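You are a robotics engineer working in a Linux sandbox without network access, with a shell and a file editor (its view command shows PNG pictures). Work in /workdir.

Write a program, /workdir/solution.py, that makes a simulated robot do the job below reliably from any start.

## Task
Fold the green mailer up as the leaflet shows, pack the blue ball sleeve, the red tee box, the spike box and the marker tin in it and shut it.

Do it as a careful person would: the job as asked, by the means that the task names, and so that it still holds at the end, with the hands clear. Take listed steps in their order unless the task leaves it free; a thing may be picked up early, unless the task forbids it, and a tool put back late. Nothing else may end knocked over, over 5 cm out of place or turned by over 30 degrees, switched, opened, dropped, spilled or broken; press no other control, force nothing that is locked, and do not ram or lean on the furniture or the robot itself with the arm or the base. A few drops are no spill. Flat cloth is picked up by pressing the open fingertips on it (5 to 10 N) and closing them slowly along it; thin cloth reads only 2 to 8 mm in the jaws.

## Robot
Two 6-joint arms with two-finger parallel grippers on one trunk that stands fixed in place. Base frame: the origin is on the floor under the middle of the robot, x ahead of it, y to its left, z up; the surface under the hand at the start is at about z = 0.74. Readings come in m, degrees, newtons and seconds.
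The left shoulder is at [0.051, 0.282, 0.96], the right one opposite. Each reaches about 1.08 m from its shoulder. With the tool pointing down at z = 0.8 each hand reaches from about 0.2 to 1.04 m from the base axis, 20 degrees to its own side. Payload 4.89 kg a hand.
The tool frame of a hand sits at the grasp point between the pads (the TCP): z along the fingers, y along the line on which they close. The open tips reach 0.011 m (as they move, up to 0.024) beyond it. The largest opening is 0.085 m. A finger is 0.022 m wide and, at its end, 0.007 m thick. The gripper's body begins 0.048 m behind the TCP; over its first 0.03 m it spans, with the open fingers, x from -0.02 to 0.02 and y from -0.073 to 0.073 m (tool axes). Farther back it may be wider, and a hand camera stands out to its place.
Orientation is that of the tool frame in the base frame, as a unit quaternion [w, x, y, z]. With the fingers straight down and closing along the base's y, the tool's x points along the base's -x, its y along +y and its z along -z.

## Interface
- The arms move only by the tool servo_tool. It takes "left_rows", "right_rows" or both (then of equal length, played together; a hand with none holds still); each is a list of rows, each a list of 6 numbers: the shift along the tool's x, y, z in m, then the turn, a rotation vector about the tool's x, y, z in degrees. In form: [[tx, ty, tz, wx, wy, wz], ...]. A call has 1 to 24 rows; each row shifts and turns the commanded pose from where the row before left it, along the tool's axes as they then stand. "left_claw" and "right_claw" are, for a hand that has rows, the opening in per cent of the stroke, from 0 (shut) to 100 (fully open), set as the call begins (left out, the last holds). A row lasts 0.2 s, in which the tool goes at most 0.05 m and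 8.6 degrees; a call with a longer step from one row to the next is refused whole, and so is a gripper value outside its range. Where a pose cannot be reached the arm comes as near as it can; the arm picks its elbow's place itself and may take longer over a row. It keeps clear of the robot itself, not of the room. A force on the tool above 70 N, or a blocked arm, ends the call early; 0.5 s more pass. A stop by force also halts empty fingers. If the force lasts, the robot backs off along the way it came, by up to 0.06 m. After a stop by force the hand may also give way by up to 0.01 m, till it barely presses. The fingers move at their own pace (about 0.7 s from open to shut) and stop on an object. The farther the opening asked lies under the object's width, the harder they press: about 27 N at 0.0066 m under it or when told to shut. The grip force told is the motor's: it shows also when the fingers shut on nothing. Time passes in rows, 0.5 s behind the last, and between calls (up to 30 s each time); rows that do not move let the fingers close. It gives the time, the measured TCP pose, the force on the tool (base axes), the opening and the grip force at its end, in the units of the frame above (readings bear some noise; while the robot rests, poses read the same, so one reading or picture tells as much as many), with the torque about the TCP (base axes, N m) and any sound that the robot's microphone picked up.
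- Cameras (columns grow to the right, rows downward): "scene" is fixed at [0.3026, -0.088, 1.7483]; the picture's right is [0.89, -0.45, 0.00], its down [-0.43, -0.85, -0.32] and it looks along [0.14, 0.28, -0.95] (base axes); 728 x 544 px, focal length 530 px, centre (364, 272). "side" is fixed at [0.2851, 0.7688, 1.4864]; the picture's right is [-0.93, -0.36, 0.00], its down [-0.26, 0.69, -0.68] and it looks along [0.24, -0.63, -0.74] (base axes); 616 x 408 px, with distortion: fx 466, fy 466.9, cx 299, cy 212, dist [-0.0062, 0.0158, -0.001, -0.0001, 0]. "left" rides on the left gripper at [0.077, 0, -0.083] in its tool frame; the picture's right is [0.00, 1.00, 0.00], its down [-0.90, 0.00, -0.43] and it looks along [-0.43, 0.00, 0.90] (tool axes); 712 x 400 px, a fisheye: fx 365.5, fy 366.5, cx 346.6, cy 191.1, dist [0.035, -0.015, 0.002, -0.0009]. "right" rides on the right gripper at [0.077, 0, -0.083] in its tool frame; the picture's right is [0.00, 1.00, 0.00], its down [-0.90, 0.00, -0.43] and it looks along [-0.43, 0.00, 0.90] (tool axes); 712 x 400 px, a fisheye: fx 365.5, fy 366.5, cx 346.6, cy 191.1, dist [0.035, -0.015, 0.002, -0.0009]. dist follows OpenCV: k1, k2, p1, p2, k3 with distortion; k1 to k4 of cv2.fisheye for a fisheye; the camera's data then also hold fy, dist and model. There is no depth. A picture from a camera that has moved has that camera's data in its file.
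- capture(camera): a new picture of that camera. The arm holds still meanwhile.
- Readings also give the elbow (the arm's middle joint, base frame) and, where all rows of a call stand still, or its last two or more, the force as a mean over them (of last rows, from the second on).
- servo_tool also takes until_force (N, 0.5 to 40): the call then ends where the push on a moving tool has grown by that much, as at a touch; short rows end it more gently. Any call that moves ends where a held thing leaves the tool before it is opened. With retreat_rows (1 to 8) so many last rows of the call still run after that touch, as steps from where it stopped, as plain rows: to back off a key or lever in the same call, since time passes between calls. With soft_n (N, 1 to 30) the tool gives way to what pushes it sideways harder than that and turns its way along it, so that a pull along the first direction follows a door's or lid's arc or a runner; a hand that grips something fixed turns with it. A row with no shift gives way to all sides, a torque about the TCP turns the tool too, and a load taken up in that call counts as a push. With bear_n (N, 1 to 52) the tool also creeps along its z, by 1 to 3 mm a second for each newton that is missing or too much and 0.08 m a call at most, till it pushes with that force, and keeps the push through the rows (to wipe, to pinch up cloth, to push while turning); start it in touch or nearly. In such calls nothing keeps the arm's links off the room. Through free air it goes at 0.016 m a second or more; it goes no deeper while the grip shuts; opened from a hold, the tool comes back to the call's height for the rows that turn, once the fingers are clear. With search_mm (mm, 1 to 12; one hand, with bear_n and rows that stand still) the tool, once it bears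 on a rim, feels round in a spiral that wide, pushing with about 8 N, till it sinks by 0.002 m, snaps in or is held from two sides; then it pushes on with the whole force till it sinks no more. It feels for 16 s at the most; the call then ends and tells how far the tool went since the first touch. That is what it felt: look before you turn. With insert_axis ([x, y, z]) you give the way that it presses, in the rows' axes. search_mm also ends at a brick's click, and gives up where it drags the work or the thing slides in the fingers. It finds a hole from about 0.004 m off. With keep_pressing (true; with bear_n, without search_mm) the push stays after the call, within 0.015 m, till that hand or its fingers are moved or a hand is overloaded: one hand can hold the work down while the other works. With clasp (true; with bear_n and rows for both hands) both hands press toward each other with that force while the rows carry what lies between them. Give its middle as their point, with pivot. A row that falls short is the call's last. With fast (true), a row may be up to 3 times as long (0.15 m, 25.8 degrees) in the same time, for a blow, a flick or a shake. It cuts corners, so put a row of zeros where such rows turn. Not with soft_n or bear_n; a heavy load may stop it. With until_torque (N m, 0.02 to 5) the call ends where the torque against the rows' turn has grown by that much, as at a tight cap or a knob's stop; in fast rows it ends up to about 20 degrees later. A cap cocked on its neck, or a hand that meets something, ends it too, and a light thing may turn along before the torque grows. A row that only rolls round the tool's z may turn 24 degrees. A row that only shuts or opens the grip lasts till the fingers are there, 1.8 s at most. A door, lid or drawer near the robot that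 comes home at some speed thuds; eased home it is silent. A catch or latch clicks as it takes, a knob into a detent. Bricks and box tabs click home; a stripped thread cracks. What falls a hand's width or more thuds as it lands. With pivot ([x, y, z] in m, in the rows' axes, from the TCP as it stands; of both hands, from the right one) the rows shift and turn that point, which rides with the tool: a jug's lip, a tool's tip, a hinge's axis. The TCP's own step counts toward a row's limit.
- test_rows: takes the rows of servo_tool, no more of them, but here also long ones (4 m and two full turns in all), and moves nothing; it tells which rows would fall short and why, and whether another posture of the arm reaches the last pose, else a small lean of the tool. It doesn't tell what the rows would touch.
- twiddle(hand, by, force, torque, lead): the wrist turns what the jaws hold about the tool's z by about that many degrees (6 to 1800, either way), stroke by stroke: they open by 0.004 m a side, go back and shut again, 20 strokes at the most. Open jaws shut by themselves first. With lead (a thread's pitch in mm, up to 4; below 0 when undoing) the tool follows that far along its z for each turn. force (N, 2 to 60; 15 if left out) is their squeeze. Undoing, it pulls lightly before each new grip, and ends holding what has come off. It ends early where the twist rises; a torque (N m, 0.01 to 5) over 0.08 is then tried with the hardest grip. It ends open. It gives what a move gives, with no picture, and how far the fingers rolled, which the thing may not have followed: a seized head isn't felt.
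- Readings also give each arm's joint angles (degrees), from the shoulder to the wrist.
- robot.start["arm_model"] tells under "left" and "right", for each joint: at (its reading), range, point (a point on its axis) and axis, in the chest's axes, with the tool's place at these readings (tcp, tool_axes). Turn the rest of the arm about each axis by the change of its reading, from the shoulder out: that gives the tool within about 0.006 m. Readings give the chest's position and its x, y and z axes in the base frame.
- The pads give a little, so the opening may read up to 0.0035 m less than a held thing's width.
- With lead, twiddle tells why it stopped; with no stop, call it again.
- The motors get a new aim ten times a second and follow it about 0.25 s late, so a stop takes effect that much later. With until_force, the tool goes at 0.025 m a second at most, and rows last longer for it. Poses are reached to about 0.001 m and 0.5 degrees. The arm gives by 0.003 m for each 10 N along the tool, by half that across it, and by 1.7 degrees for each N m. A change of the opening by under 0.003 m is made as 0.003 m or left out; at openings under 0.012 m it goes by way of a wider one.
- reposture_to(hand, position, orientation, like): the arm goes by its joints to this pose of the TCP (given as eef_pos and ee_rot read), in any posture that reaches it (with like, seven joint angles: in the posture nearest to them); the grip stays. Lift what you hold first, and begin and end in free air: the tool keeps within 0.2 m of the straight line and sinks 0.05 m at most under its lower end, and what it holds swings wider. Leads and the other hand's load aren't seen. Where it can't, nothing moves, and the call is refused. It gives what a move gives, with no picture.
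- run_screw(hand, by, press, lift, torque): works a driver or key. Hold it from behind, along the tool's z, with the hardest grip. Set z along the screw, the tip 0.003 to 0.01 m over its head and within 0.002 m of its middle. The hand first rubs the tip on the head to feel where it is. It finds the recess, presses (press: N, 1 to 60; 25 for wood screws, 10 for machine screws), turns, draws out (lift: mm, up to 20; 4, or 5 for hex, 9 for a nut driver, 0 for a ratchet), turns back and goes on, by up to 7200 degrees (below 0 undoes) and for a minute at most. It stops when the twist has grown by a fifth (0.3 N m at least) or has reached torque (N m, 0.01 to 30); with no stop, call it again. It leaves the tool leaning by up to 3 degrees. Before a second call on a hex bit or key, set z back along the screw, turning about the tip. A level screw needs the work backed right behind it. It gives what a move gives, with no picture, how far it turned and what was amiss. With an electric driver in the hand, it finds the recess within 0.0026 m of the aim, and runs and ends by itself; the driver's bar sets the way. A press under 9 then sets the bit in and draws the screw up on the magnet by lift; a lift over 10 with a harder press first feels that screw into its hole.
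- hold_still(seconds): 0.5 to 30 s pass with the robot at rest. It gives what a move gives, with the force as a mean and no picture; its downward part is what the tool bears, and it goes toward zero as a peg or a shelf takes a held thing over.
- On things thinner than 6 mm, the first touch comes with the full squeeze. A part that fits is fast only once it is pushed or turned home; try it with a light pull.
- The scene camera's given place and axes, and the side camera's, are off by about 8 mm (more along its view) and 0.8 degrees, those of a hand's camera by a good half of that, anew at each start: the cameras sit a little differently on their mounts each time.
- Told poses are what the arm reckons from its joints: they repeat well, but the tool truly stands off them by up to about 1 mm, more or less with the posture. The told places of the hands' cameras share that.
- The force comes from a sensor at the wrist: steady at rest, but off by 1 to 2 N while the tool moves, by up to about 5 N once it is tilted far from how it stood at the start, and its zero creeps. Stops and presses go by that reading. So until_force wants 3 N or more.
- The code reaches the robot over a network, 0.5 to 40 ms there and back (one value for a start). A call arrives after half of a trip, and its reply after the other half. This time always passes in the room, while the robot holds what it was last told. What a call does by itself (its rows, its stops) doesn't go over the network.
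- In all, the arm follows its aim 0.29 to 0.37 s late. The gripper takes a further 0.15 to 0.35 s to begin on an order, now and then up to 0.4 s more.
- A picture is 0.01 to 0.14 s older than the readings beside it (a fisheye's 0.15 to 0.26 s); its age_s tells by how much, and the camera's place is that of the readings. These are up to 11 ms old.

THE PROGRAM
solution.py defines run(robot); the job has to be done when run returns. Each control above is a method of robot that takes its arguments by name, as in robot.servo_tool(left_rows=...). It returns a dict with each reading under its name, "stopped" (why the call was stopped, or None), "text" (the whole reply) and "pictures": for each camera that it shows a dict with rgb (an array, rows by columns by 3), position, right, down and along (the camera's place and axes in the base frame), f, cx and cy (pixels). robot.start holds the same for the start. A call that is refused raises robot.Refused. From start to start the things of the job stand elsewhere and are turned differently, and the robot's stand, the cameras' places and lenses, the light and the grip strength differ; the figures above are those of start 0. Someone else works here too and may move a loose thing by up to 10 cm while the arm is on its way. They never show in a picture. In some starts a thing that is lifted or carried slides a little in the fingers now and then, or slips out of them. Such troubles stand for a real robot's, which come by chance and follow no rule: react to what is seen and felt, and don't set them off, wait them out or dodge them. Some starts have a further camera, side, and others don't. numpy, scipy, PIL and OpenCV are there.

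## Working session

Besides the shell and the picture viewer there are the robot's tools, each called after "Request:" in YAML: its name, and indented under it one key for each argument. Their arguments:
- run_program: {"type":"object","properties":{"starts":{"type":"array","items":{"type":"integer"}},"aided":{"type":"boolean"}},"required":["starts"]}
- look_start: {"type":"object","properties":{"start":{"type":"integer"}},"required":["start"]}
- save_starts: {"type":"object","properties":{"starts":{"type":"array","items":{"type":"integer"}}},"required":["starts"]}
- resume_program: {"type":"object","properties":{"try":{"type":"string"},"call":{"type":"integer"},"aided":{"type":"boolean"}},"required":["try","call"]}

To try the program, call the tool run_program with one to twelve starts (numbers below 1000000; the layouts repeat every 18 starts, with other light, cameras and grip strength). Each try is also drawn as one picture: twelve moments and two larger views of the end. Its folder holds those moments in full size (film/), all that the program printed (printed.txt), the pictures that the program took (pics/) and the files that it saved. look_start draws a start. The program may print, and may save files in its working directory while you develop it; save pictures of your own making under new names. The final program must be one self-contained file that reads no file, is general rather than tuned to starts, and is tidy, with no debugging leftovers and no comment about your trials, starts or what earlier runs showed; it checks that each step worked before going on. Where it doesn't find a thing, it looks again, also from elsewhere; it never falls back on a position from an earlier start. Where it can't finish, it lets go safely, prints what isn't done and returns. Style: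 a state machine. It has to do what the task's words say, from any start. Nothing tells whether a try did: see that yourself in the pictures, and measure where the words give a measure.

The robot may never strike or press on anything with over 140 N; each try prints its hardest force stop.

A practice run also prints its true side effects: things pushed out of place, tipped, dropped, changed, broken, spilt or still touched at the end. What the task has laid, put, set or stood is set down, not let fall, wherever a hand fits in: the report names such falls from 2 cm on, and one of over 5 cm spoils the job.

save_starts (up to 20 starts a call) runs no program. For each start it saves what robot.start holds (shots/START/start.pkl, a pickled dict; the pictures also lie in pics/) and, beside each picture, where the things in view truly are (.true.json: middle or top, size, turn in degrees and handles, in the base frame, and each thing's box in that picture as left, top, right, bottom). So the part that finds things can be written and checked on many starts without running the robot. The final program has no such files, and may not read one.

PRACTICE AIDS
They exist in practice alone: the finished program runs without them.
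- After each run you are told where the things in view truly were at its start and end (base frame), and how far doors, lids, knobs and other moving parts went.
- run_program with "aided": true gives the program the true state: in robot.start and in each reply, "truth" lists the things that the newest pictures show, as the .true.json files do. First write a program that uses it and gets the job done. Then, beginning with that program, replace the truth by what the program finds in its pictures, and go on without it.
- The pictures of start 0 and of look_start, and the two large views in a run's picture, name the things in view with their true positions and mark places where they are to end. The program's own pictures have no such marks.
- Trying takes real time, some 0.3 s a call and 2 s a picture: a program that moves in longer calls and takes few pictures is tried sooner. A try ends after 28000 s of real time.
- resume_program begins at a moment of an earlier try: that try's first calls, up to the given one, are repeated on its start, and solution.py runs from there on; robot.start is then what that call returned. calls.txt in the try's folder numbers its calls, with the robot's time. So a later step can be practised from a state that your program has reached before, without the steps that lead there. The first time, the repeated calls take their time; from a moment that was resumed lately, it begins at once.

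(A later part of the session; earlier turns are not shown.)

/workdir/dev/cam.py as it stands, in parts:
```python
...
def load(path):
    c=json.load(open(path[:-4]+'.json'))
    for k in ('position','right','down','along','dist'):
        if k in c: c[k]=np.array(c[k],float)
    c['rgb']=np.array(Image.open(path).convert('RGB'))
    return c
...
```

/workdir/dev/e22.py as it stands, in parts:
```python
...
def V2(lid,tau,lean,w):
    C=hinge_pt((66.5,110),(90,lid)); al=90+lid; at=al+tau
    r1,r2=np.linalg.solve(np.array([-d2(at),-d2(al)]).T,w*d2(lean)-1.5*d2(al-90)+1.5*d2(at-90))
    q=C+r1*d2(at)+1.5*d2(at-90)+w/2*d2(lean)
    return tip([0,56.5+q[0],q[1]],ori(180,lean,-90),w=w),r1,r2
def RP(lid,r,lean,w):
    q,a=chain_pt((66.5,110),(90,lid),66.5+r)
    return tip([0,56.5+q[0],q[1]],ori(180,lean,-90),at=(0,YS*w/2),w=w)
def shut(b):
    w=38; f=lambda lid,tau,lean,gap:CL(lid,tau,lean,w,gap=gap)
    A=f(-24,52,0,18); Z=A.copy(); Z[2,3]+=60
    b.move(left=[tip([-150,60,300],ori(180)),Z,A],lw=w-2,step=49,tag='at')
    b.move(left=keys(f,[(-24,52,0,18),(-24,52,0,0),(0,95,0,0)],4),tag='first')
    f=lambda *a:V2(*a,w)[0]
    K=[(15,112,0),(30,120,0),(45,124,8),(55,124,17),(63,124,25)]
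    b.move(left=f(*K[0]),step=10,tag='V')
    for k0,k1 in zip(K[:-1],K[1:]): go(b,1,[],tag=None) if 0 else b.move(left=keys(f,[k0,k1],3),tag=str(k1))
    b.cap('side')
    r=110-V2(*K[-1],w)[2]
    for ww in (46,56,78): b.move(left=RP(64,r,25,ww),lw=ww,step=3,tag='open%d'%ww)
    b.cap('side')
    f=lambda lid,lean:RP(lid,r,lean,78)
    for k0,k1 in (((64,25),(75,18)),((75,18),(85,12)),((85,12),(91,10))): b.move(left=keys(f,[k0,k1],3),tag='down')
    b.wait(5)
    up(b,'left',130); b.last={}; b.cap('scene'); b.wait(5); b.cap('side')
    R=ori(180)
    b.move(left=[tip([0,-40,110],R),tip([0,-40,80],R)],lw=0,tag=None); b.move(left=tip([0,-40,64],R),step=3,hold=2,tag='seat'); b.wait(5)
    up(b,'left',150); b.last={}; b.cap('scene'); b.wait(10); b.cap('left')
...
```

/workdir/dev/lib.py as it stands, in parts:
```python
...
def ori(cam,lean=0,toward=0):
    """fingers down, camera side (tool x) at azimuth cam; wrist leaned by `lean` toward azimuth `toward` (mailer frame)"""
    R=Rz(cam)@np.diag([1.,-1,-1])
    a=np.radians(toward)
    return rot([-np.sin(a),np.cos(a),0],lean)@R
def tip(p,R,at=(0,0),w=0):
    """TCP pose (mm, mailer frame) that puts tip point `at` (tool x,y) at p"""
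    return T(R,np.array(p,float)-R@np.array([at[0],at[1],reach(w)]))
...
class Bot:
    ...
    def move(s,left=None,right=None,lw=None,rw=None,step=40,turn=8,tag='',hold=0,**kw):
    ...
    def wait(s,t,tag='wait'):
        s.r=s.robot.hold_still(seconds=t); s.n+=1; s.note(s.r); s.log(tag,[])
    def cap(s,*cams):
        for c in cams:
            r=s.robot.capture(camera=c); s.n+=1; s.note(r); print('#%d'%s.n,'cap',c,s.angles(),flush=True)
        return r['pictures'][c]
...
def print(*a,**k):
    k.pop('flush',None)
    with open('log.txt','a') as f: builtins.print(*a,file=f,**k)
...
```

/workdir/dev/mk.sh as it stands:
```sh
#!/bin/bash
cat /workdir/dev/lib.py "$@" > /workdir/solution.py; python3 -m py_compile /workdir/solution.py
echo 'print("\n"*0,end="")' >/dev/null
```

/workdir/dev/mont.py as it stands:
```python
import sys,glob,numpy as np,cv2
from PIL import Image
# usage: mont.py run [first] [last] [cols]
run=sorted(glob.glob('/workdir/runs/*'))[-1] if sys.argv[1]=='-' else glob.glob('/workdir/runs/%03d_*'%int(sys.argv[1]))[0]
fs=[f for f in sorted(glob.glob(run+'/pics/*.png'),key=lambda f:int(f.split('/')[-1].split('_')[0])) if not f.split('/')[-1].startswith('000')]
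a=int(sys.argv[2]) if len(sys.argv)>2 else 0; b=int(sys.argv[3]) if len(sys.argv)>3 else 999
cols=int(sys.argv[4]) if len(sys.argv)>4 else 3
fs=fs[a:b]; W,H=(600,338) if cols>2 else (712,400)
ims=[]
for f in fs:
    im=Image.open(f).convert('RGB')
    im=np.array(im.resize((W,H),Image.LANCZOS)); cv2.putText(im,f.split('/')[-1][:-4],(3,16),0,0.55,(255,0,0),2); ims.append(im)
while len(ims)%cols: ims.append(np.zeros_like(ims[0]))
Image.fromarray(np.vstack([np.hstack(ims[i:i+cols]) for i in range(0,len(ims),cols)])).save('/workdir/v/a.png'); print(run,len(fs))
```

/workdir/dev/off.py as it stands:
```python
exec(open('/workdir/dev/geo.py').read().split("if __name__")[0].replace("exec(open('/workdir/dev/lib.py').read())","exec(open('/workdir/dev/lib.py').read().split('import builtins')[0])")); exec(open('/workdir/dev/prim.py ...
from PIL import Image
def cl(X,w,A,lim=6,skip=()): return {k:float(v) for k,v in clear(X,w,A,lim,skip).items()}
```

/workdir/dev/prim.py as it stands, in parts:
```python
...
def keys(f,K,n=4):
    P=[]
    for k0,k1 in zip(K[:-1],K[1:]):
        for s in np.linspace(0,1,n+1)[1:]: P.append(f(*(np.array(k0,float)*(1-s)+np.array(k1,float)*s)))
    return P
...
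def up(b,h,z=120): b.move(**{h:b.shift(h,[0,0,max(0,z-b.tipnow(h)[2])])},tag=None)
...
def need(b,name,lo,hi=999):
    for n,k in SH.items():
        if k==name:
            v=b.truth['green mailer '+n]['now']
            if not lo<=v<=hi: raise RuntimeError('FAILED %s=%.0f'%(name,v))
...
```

View /workdir/v/a.png

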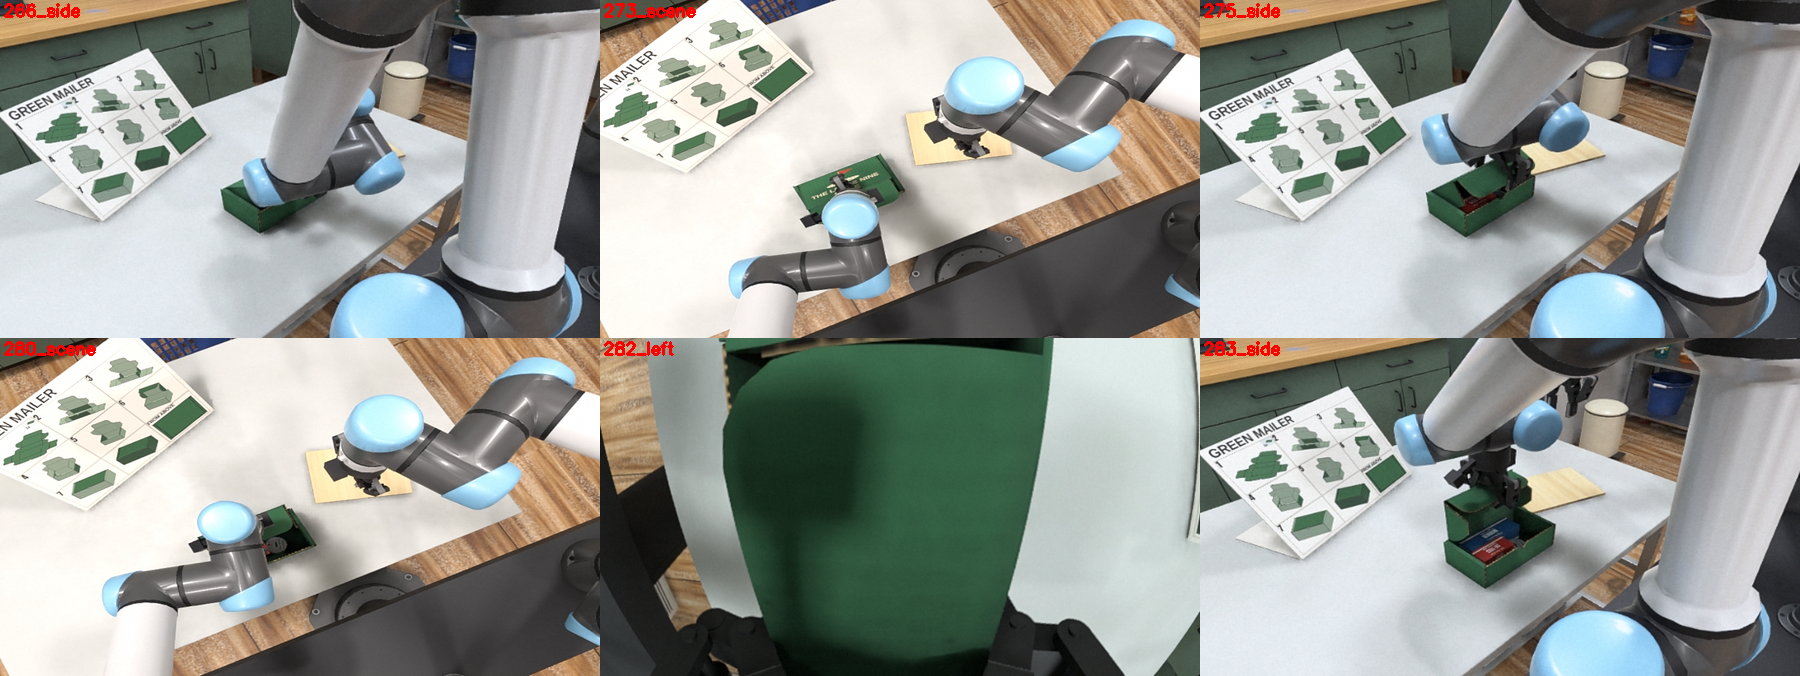

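```bash
cd /workdir/dev; python - <<'E'
s=open('e22.py').read()
i=s.index("    K=[(15,112,0)"); j=s.index("    b.wait(5)\n    up(b,'left',130)")
new='''    K=[(15,112,0),(30,120,0),(45,124,8),(57,124,17),(67,123,24)]
    b.move(left=f(*K[0]),step=10,tag='V')
    for k0,k1 in zip(K[:-1],K[1:]): b.move(left=keys(f,[k0,k1],3),tag=str(k1))
    r=110-V2(*K[-1],w)[2]
    for lid,lean,ww in ((73,22,41),(79,16,48),(85,10,62),(92,8,66)): b.move(left=RP(lid,r,lean,ww),lw=ww,step=3,tag='open%d'%ww)
    b.cap('side')
'''
s=s[:i]+new+s[j:]
s=s.replace("lw=0,tag=None); b.move(left=tip([0,-40,64]","tag=None); b.move(left=tip([0,-40,64]").replace("    R=ori(180)\n    b.move(left=[tip([0,-40,110]","    R=ori(180); b.move(lw=0,hold=3); need(b,'lid',70)\n    b.move(left=[tip([0,-40,110]")
s=s.replace("up(b,'left',130); b.last={}","up(b,'left',160); b.last={}")
open('e22.py','w').write(s)
exec(open('off.py').read()); exec(s)
r=110-V2(67,123,24,38)[2]
for X,w,l,t in [(V2(67,123,24,38)[0],38,67,123)]+[(RP(l,r,le,w),w,l,t) for l,le,w,t in ((73,22,41,110),(79,16,48,100),(85,10,62,95),(92,8,66,90))]:
    print(l,cl(X,w,dict(B=90,F=90,lid=l,tuck=t,wL=92,wR=92,oR=90,oL=90,tL=81,tR=81,iL=99,iR=99,eBL=90,eBR=90,eFL=90,eFR=90),12))
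E
./mk.sh model.py prim.py side.py e22.py
```

```text
67 {'pad+:lid': 0.0, 'pad-:lid': 7.9, 'pad-:tuck': -0.0, 'link:lid': 11.1, 'link:tuck': 9.8}
73 {'pad+:lid': 0.0, 'pad-:F': 5.3, 'pad-:lid': 7.2, 'pad-:tuck': -1.0, 'link:lid': 11.0, 'link:tuck': 10.0}
79 {'pad+:lid': 0.0, 'pad-:F': 2.9, 'pad-:lid': 10.0, 'pad-:tuck': 3.6}
85 {'pad+:lid': 0.0}
92 {'pad+:lid': 0.0}
```

Request:
resume_program:
  try: "042_start4"
  call: 146
  aided: true

```text
start 4: the program ran to its end; ended at 536 s after 93 calls; force stops 0; side effects: none; picture: runs/045_start4/film.png
truly, at the start (base frame, m): green mailer middle [0.429, 0.252, 0.741], turned -90.0 degrees; blue ball sleeve middle [0.549, -0.045, 0.772], turned -19.0 degrees; green mailer inside top [0.433, 0.252, 0.743], turned -90.0 degrees; red tee box middle [0.524, -0.119, 0.76], turned -19.0 degrees; spike box middle [0.457, -0.178, 0.762], turned -19.0 degrees; marker tin middle [0.543, -0.207, 0.759], turned -19.0 degrees; prize goods board middle [0.524, -0.119, 0.744], turned -19.0 degrees; green mailer back wall middle [0.519, 0.252, 0.741], turned to -0.0 degrees (shut 90.0, open 0.0); green mailer right back ear middle [0.518, 0.13, 0.741], turned to 0.0 degrees (shut 90.0, open 0.0); green mailer lid middle [0.608, 0.253, 0.741], turned to -0.0 degrees (shut 90.0, open 0.0); green mailer right lid wing middle [0.608, 0.138, 0.741], turned to 0.0 degrees (shut 90.0, open 0.0); green mailer right outer wall middle [0.43, 0.118, 0.741], turned to -0.0 degrees (shut 90.0, open 0.0); green mailer right wall top middle [0.43, 0.081, 0.741], turned to 0.0 degrees (shut 90.0, open 0.0); green mailer left back ear middle [0.517, 0.375, 0.741], turned to 0.0 degrees (shut 90.0, open 0.0);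 green mailer tuck flap middle [0.692, 0.253, 0.741], turned to -0.0 degrees (shut 90.0, open 0.0); green mailer right inner wall middle [0.43, 0.044, 0.741], turned to 0.0 degrees (shut 90.0, open 0.0)
truly, at the end (base frame, m): green mailer lid middle [0.499, 0.17, 0.807], turned to 90.9 degrees (shut 90.0, open 0.0); green mailer tuck flap middle [0.445, 0.17, 0.775], turned to 88.7 degrees (shut 90.0, open 0.0); green mailer front wall middle [0.442, 0.17, 0.775], turned to 89.3 degrees (shut 90.0, open 0.0); green mailer right wall top middle [0.498, 0.072, 0.809], turned to 81.7 degrees (shut 90.0, open 0.0); green mailer left wall top middle [0.499, 0.267, 0.809], turned to 80.4 degrees (shut 90.0, open 0.0); green mailer right lid wing middle [0.499, 0.082, 0.782], turned to 94.0 degrees (shut 90.0, open 0.0); green mailer left lid wing middle [0.5, 0.258, 0.782], turned to 92.8 degrees (shut 90.0, open 0.0); green mailer back wall middle [0.554, 0.169, 0.775], turned to 91.1 degrees (shut 90.0, open 0.0); green mailer right inner wall middle [0.498, 0.076, 0.777], turned to 97.6 degrees (shut 90.0, open 0.0); green mailer left inner wall middle [0.499, 0.263, 0.777], turned to 98.9 degrees (shut 90.0, open 0.0); green mailer right outer wall middle [0.498, 0.069, 0.775], turned to 89.6 degrees (shut 90.0, open 0.0); green mailer left outer wall middle [0.499, 0.271, 0.775], turned to 89.7 degrees (shut 90.0, open 0.0); prize goods board middle [0.524, -0.119, 0.744], turned -19.0 degrees; mailer leaflet middle [0.863, 0.317, 0.873], turned -69.0 degrees
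truly, parts that move: green mailer back wall turns from 90 (shut) to 0 (open) degrees: -0 at the start, -0 to 91.1 on the way, 91.1 at the end; green mailer right back ear turns from 90 (shut) to 0 (open) degrees: 0 at the start, 0 to 89.5 on the way, 89.5 at the end; green mailer lid turns from 90 (shut) to 0 (open) degrees: -0 at the start, -25.6 to 90.9 on the way, 90.9 at the end; green mailer right lid wing turns from 90 (shut) to 0 (open) degrees: 0 at the start, 0 to 158.2 on the way, 94 at the end; green mailer right outer wall turns from 90 (shut) to 0 (open) degrees: -0 at the start, -0 to 89.7 on the way, 89.6 at the end; green mailer right wall top turns from 90 (shut) to 0 (open) degrees: 0 at the start, 0 to 81.7 on the way, 81.7 at the end; green mailer left back ear turns from 90 (shut) to 0 (open) degrees: 0 at the start, 0 to 89.5 on the way, 89.5 at the end; green mailer tuck flap turns from 90 (shut) to 0 (open) degrees: -0 at the start, -0 to 120.7 on the way, 88.7 at the end
```

```bash
cd /workdir/runs/045_start4; sed -n '/== shut/,$p' log.txt | cut -c1-190; cd ../../dev; python mont.py 45 -6 99 3
```

```text
===== shut 67
#68 at t486 L [  0.5 131.5 209.7] F[1.3 0.3 0.9] w36.0 g0 | -0 0 1 y-0 t0
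#69 first t488 L [ -0.2  44.5 179.8] F[0.  1.  3.1] w36.0 g0 lid=0 tuck=88 | -0 0 1 y-0 t0
#70 V t490 L [ -0.2  16.2 157.1] F[ 1.1 -0.5  5.6] w36.4 g1 lid=18 tuck=106 | -0 0 1 y-0 t0
#71 (30, 120, 0) t491 L [ -0.1   1.1 136.5] F[ 0.8 -1.8  5.1] w36.4 g1 lid=29 tuck=117 | -0 0 1 y-0 t0
#72 (45, 124, 8) t492 L [ -0.1 -10.2 119.9] F[ 2.5 -0.8  6.3] w37.6 g4 lid=40 tuck=121 | -0 0 1 y-0 t0
#73 (57, 124, 17) t493 L [ -0.1 -19.1 105.7] F[ 2.1 -1.9  5.6] w38.0 g5 lid=52 | -0 0 1 y-0 t0
#74 (67, 123, 24) t495 L [ -0.3 -24.   92.3] F[ 2.6 -1.5  4.4] w38.0 g5 lid=62 tuck=119 | -1 1 1 y-0 t0
#75 open41 t496 L [ -0.6 -27.7  85.6] F[1.7 0.7 2.9] w42.0 g4 lid=69 tuck=107 | -1 3 1 y-0 t0
#76 open48 t498 L [ -0.1 -33.6  79. ] F[1.6 2.3 2.3] w49.2 g2 lid=75 tuck=102 | -1 3 1 y-0 t0
#77 open62 t499 L [ -0.6 -41.7  73.3] F[2.2 2.  3.1] w62.8 g2 lid=81 tuck=98 | -1 3 1 y-0 t0
#78 open66 t500 L [ -0.7 -44.7  66.1] F[1.5 1.3 3.7] w67.2 g2 lid=88 tuck=92 | -1 3 1 y-0 t0
#79 cap side | -1 3 1 y-0 t0
#80 wait t506 | -1 3 1 y-0 t0 (l4)
#82 cap scene F=89 lid=88 tuck=92 wL=93 wR=94 eFR=90 tL=80 tR=82 iL=99 iR=98 | -1 3 1 y-0 t0
#83 wait t513 | -1 3 1 y-0 t0
#84 cap side | -1 3 1 y-0 t0
#85  t515 L [ -0.6 -43.  152.4] F[ 1.4 -0.   0.3] w0.0 g21 | -1 3 1 y-0 t0
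#87 seat t519 L [ -0.9 -39.3  66.4] F[1.5 0.2 2.2] w0.0 g21 B=91 lid=91 tuck=89 | -1 3 1 y-0 t0
#88 wait t524 | -1 3 1 y-0 t0 (l3)
#90 cap scene B=91 F=89 lid=91 tuck=89 wL=93 wR=94 eFR=90 tL=80 tR=82 iR=98 | -1 3 1 y-0 t0
#91 wait t536 | -1 3 1 y-0 t0
#92 cap left | -1 3 1 y-0 t0
#93 cap side | -1 3 1 y-0 t0
/workdir/runs/045_start4 6
```

View /workdir/v/a.png

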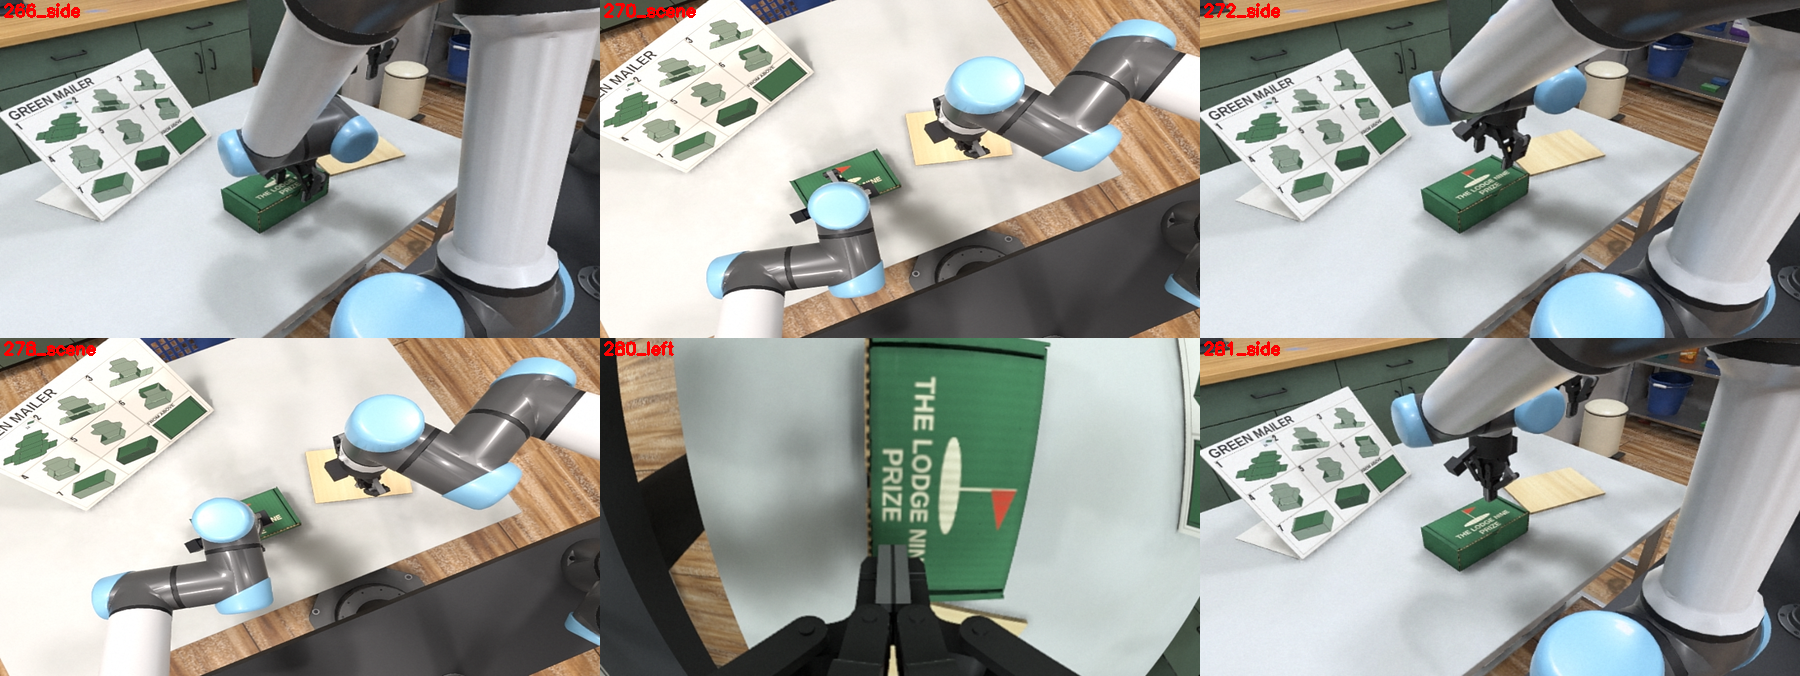

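View /workdir/v/top.png

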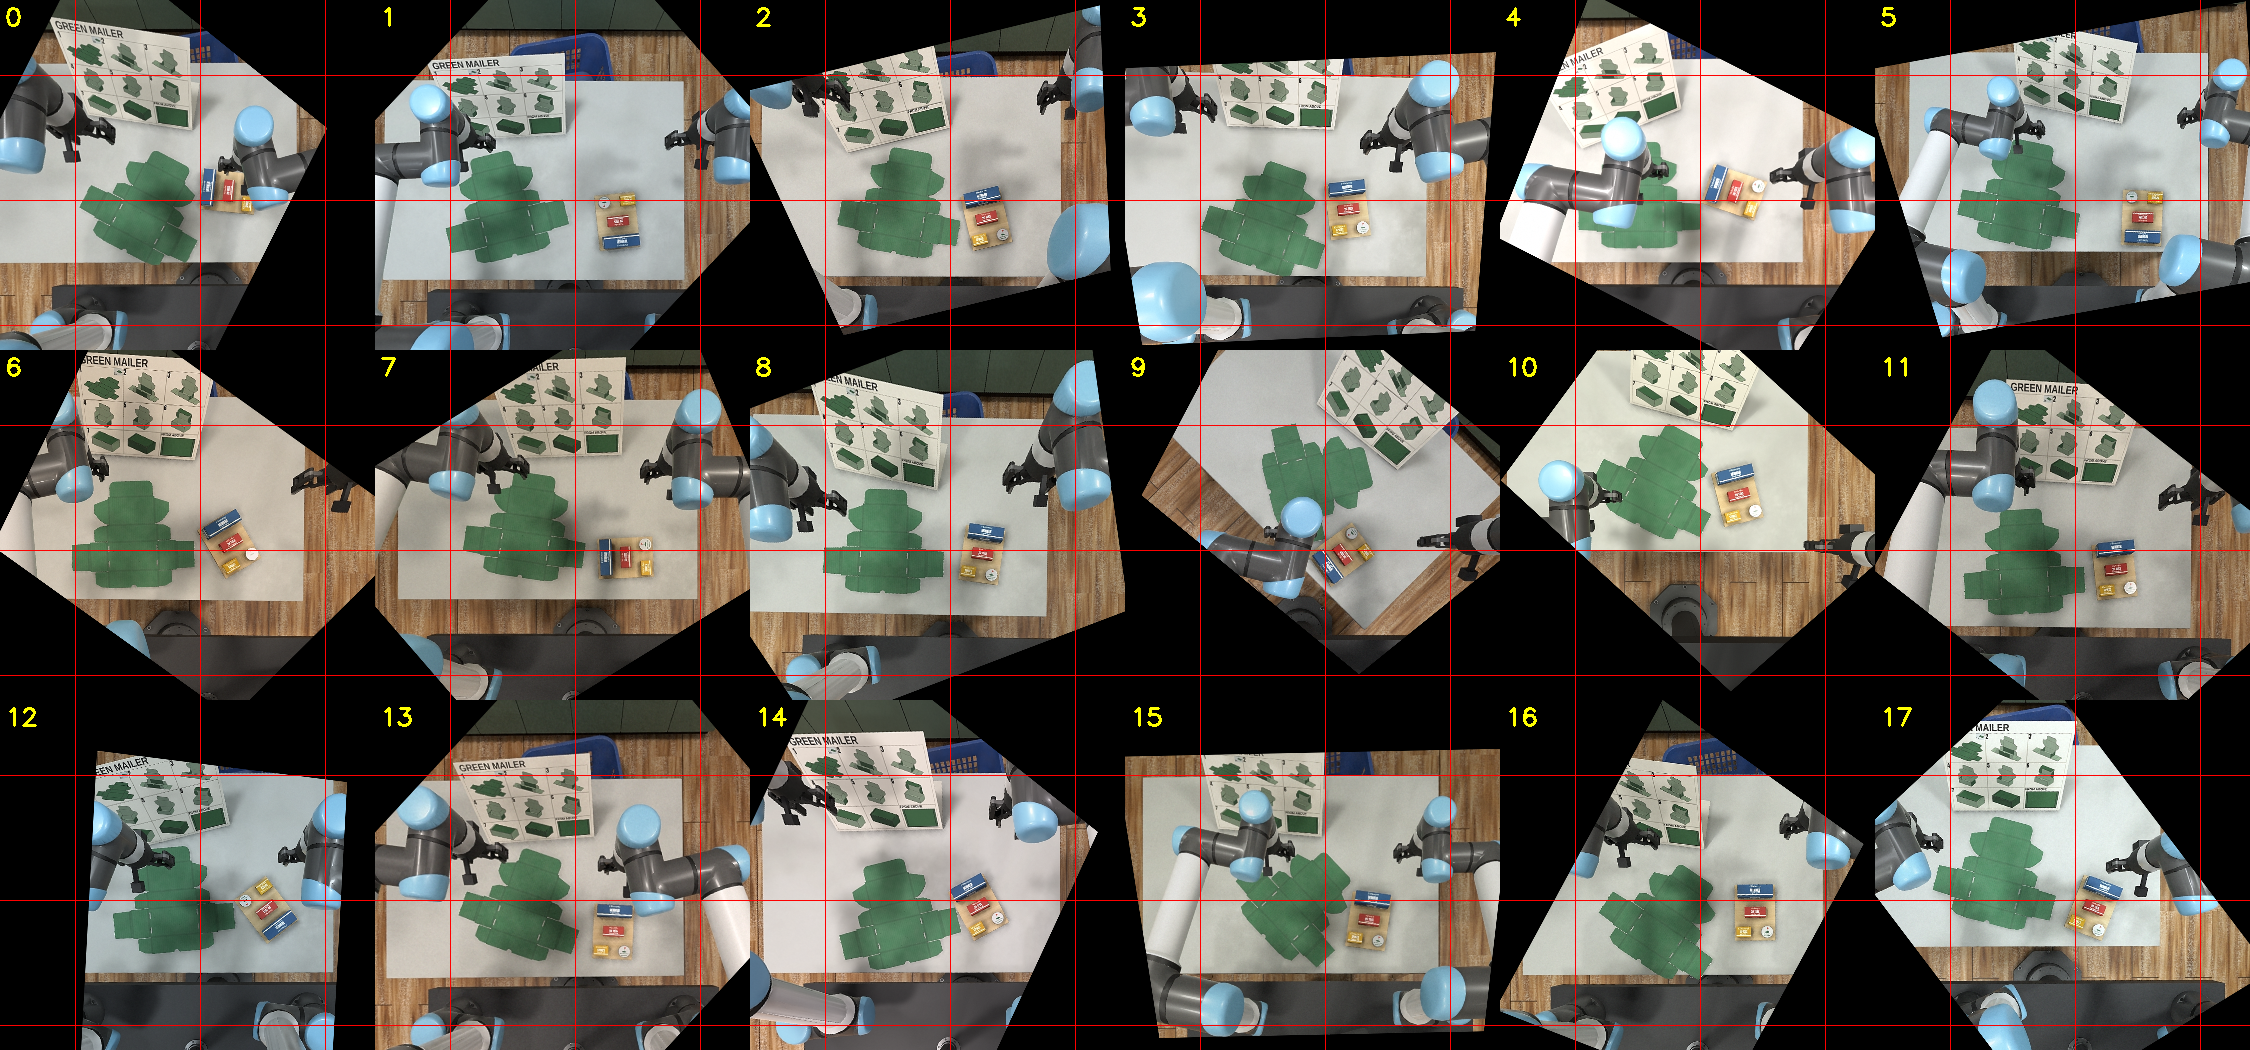

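```bash
cd /workdir/dev; cp e22.py /workdir/dev/e22_ok.py; python - <<'E'
import pickle,numpy as np,glob,json
L=pickle.load(open('layouts.pkl','rb')); print(type(L), (list(L.keys()) if isinstance(L,dict) else len(L)))
for i in range(18):
    d=L[i]
    if i==0: print(type(d), list(d.keys())[:40])
    f=lambda n:('%s'%[round(x,3) for x in d[n]['centre'][:2]]+' %.0f'%d[n]['yaw']) if n in d else '-'
    s=pickle.load(open('/workdir/shots/%d/start.pkl'%i,'rb'))
    print(i,'M',f('green mailer'),'board',f('prize goods board'),'leaf',f('mailer leaflet'),list(s['pictures']),np.round(s['left_eef_pos'],2),np.round(s['right_eef_pos'],2), np.round(s['pictures']['scene']['position'],2))
print(L[0]['mailer leaflet']); print([k for k in s if k!='pictures']); print({k:v for k,v in s['pictures']['left'].items() if k!='rgb'})
E
```

```text
<class 'dict'> [0, 1, 2, 3, 4, 5, 6, 7, 8, 9, 10, 11, 12, 13, 14, 15, 16, 17]
<class 'dict'> ['green mailer', 'blue ball sleeve', 'green mailer inside', 'red tee box', 'spike box', 'marker tin', 'prize goods board', 'green mailer right lid wing', 'green mailer left lid wing', 'green mailer left back ear', 'green mailer lid', 'green mailer back wall', 'green mailer tuck flap', 'green mailer right back ear', 'green mailer left outer wall', 'green mailer left wall top']
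0 M [0.405, 0.245] -118 board [0.531, -0.115] -6 leaf - ['scene', 'right', 'left', 'side'] [0.59 0.25 1.07] [ 0.54 -0.15  0.98] [ 0.3  -0.09  1.75]
1 M [0.414, 0.267] -76 board [0.434, -0.168] 96 leaf [0.864, 0.252] -87 ['scene', 'right', 'left', 'side'] [0.64 0.32 1.  ] [ 0.65 -0.32  1.01] [0.38 0.05 1.83]
2 M [0.414, 0.206] -100 board - leaf [0.836, 0.23] -76 ['scene', 'right', 'left', 'side'] [0.69 0.33 1.  ] [ 0.69 -0.35  0.99] [ 0.15 -0.09  1.77]
3 M [0.351, 0.211] -108 board [0.462, -0.12] -82 leaf [0.879, 0.145] -91 ['scene', 'right', 'left', 'side'] [0.67 0.37 1.02] [ 0.58 -0.17  1.04] [0.28 0.08 1.77]
4 M [0.429, 0.252] -90 board [0.524, -0.119] -19 leaf - ['scene', 'right', 'left', 'side'] [0.52 0.2  1.03] [ 0.51 -0.22  1.01] [0.35 0.11 1.8 ]
5 M [0.448, 0.218] -102 board - leaf [0.946, -0.007] -102 ['scene', 'right', 'left', 'side'] [0.67 0.15 0.98] [ 0.69 -0.42  1.01] [ 0.2  -0.08  2.14]
6 M [0.471, 0.28] -88 board [0.52, -0.095] -59 leaf - ['scene', 'right', 'left', 'side'] [0.66 0.42 0.99] [ 0.6  -0.2   1.06] [0.3  0.26 1.78]
7 M [0.51, 0.203] -98 board [0.466, -0.201] 2 leaf - ['scene', 'right', 'left', 'side'] [0.68 0.17 1.  ] [ 0.65 -0.29  1.02] [ 0.33 -0.12  1.77]
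8 M [0.457, 0.269] -91 board [0.491, -0.124] -97 leaf - ['scene', 'right', 'left', 'side'] [0.53 0.35 1.04] [ 0.58 -0.2   1.08] [ 0.22 -0.    1.74]
9 M [0.772, 0.101] -166 board [0.488, -0.073] 36 leaf - ['scene', 'right', 'left', 'side'] [0.54 0.16 0.99] [ 0.51 -0.24  1.06] [0.45 0.23 1.72]
10 M [0.714, 0.184] -117 board - leaf - ['scene', 'right', 'left', 'side'] [0.67 0.33 1.01] [ 0.55 -0.3   1.07] [0.58 0.14 1.78]
11 M [0.376, 0.224] -86 board [0.427, -0.133] -83 leaf - ['scene', 'right', 'left', 'side'] [0.58 0.26 1.05] [ 0.55 -0.22  1.03] [0.2  0.19 1.78]
12 M [0.408, 0.099] -85 board [0.452, -0.269] 127 leaf [0.833, 0.102] -76 ['scene', 'right', 'left', 'side'] [0.55 0.08 1.02] [ 0.56 -0.35  1.04] [ 0.36 -0.19  1.76]
13 M [0.419, 0.223] -110 board [0.38, -0.155] -93 leaf [0.846, 0.133] -87 ['scene', 'right', 'left', 'side'] [0.57 0.22 1.07] [ 0.53 -0.17  1.07] [ 0.33 -0.09  1.82]
14 M [0.358, 0.204] -77 board [0.461, -0.112] -62 leaf [0.867, 0.242] -89 ['scene', 'right', 'left', 'side'] [0.69 0.35 1.01] [ 0.63 -0.24  1.06] [ 0.25 -0.17  1.74]
15 M [0.433, 0.178] -137 board [0.408, -0.158] -98 leaf - ['scene', 'right', 'left', 'side'] [0.53 0.18 1.05] [ 0.55 -0.28  0.99] [0.06 0.02 2.15]
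16 M [0.356, 0.177] -124 board - leaf [0.822, 0.18] -97 ['scene', 'right', 'left', 'side'] [0.62 0.14 0.99] [ 0.62 -0.34  1.07] [ 0.32 -0.19  1.78]
17 M [0.514, 0.324] -105 board [0.453, -0.067] -111 leaf - ['scene', 'right', 'left', 'side'] [0.6  0.53 1.03] [ 0.55 -0.09  0.98] [0.37 0.28 1.82]Traceback (most recent call last):
  File "<stdin>", line 9, in <module>
KeyError: 'mailer leaflet'
```

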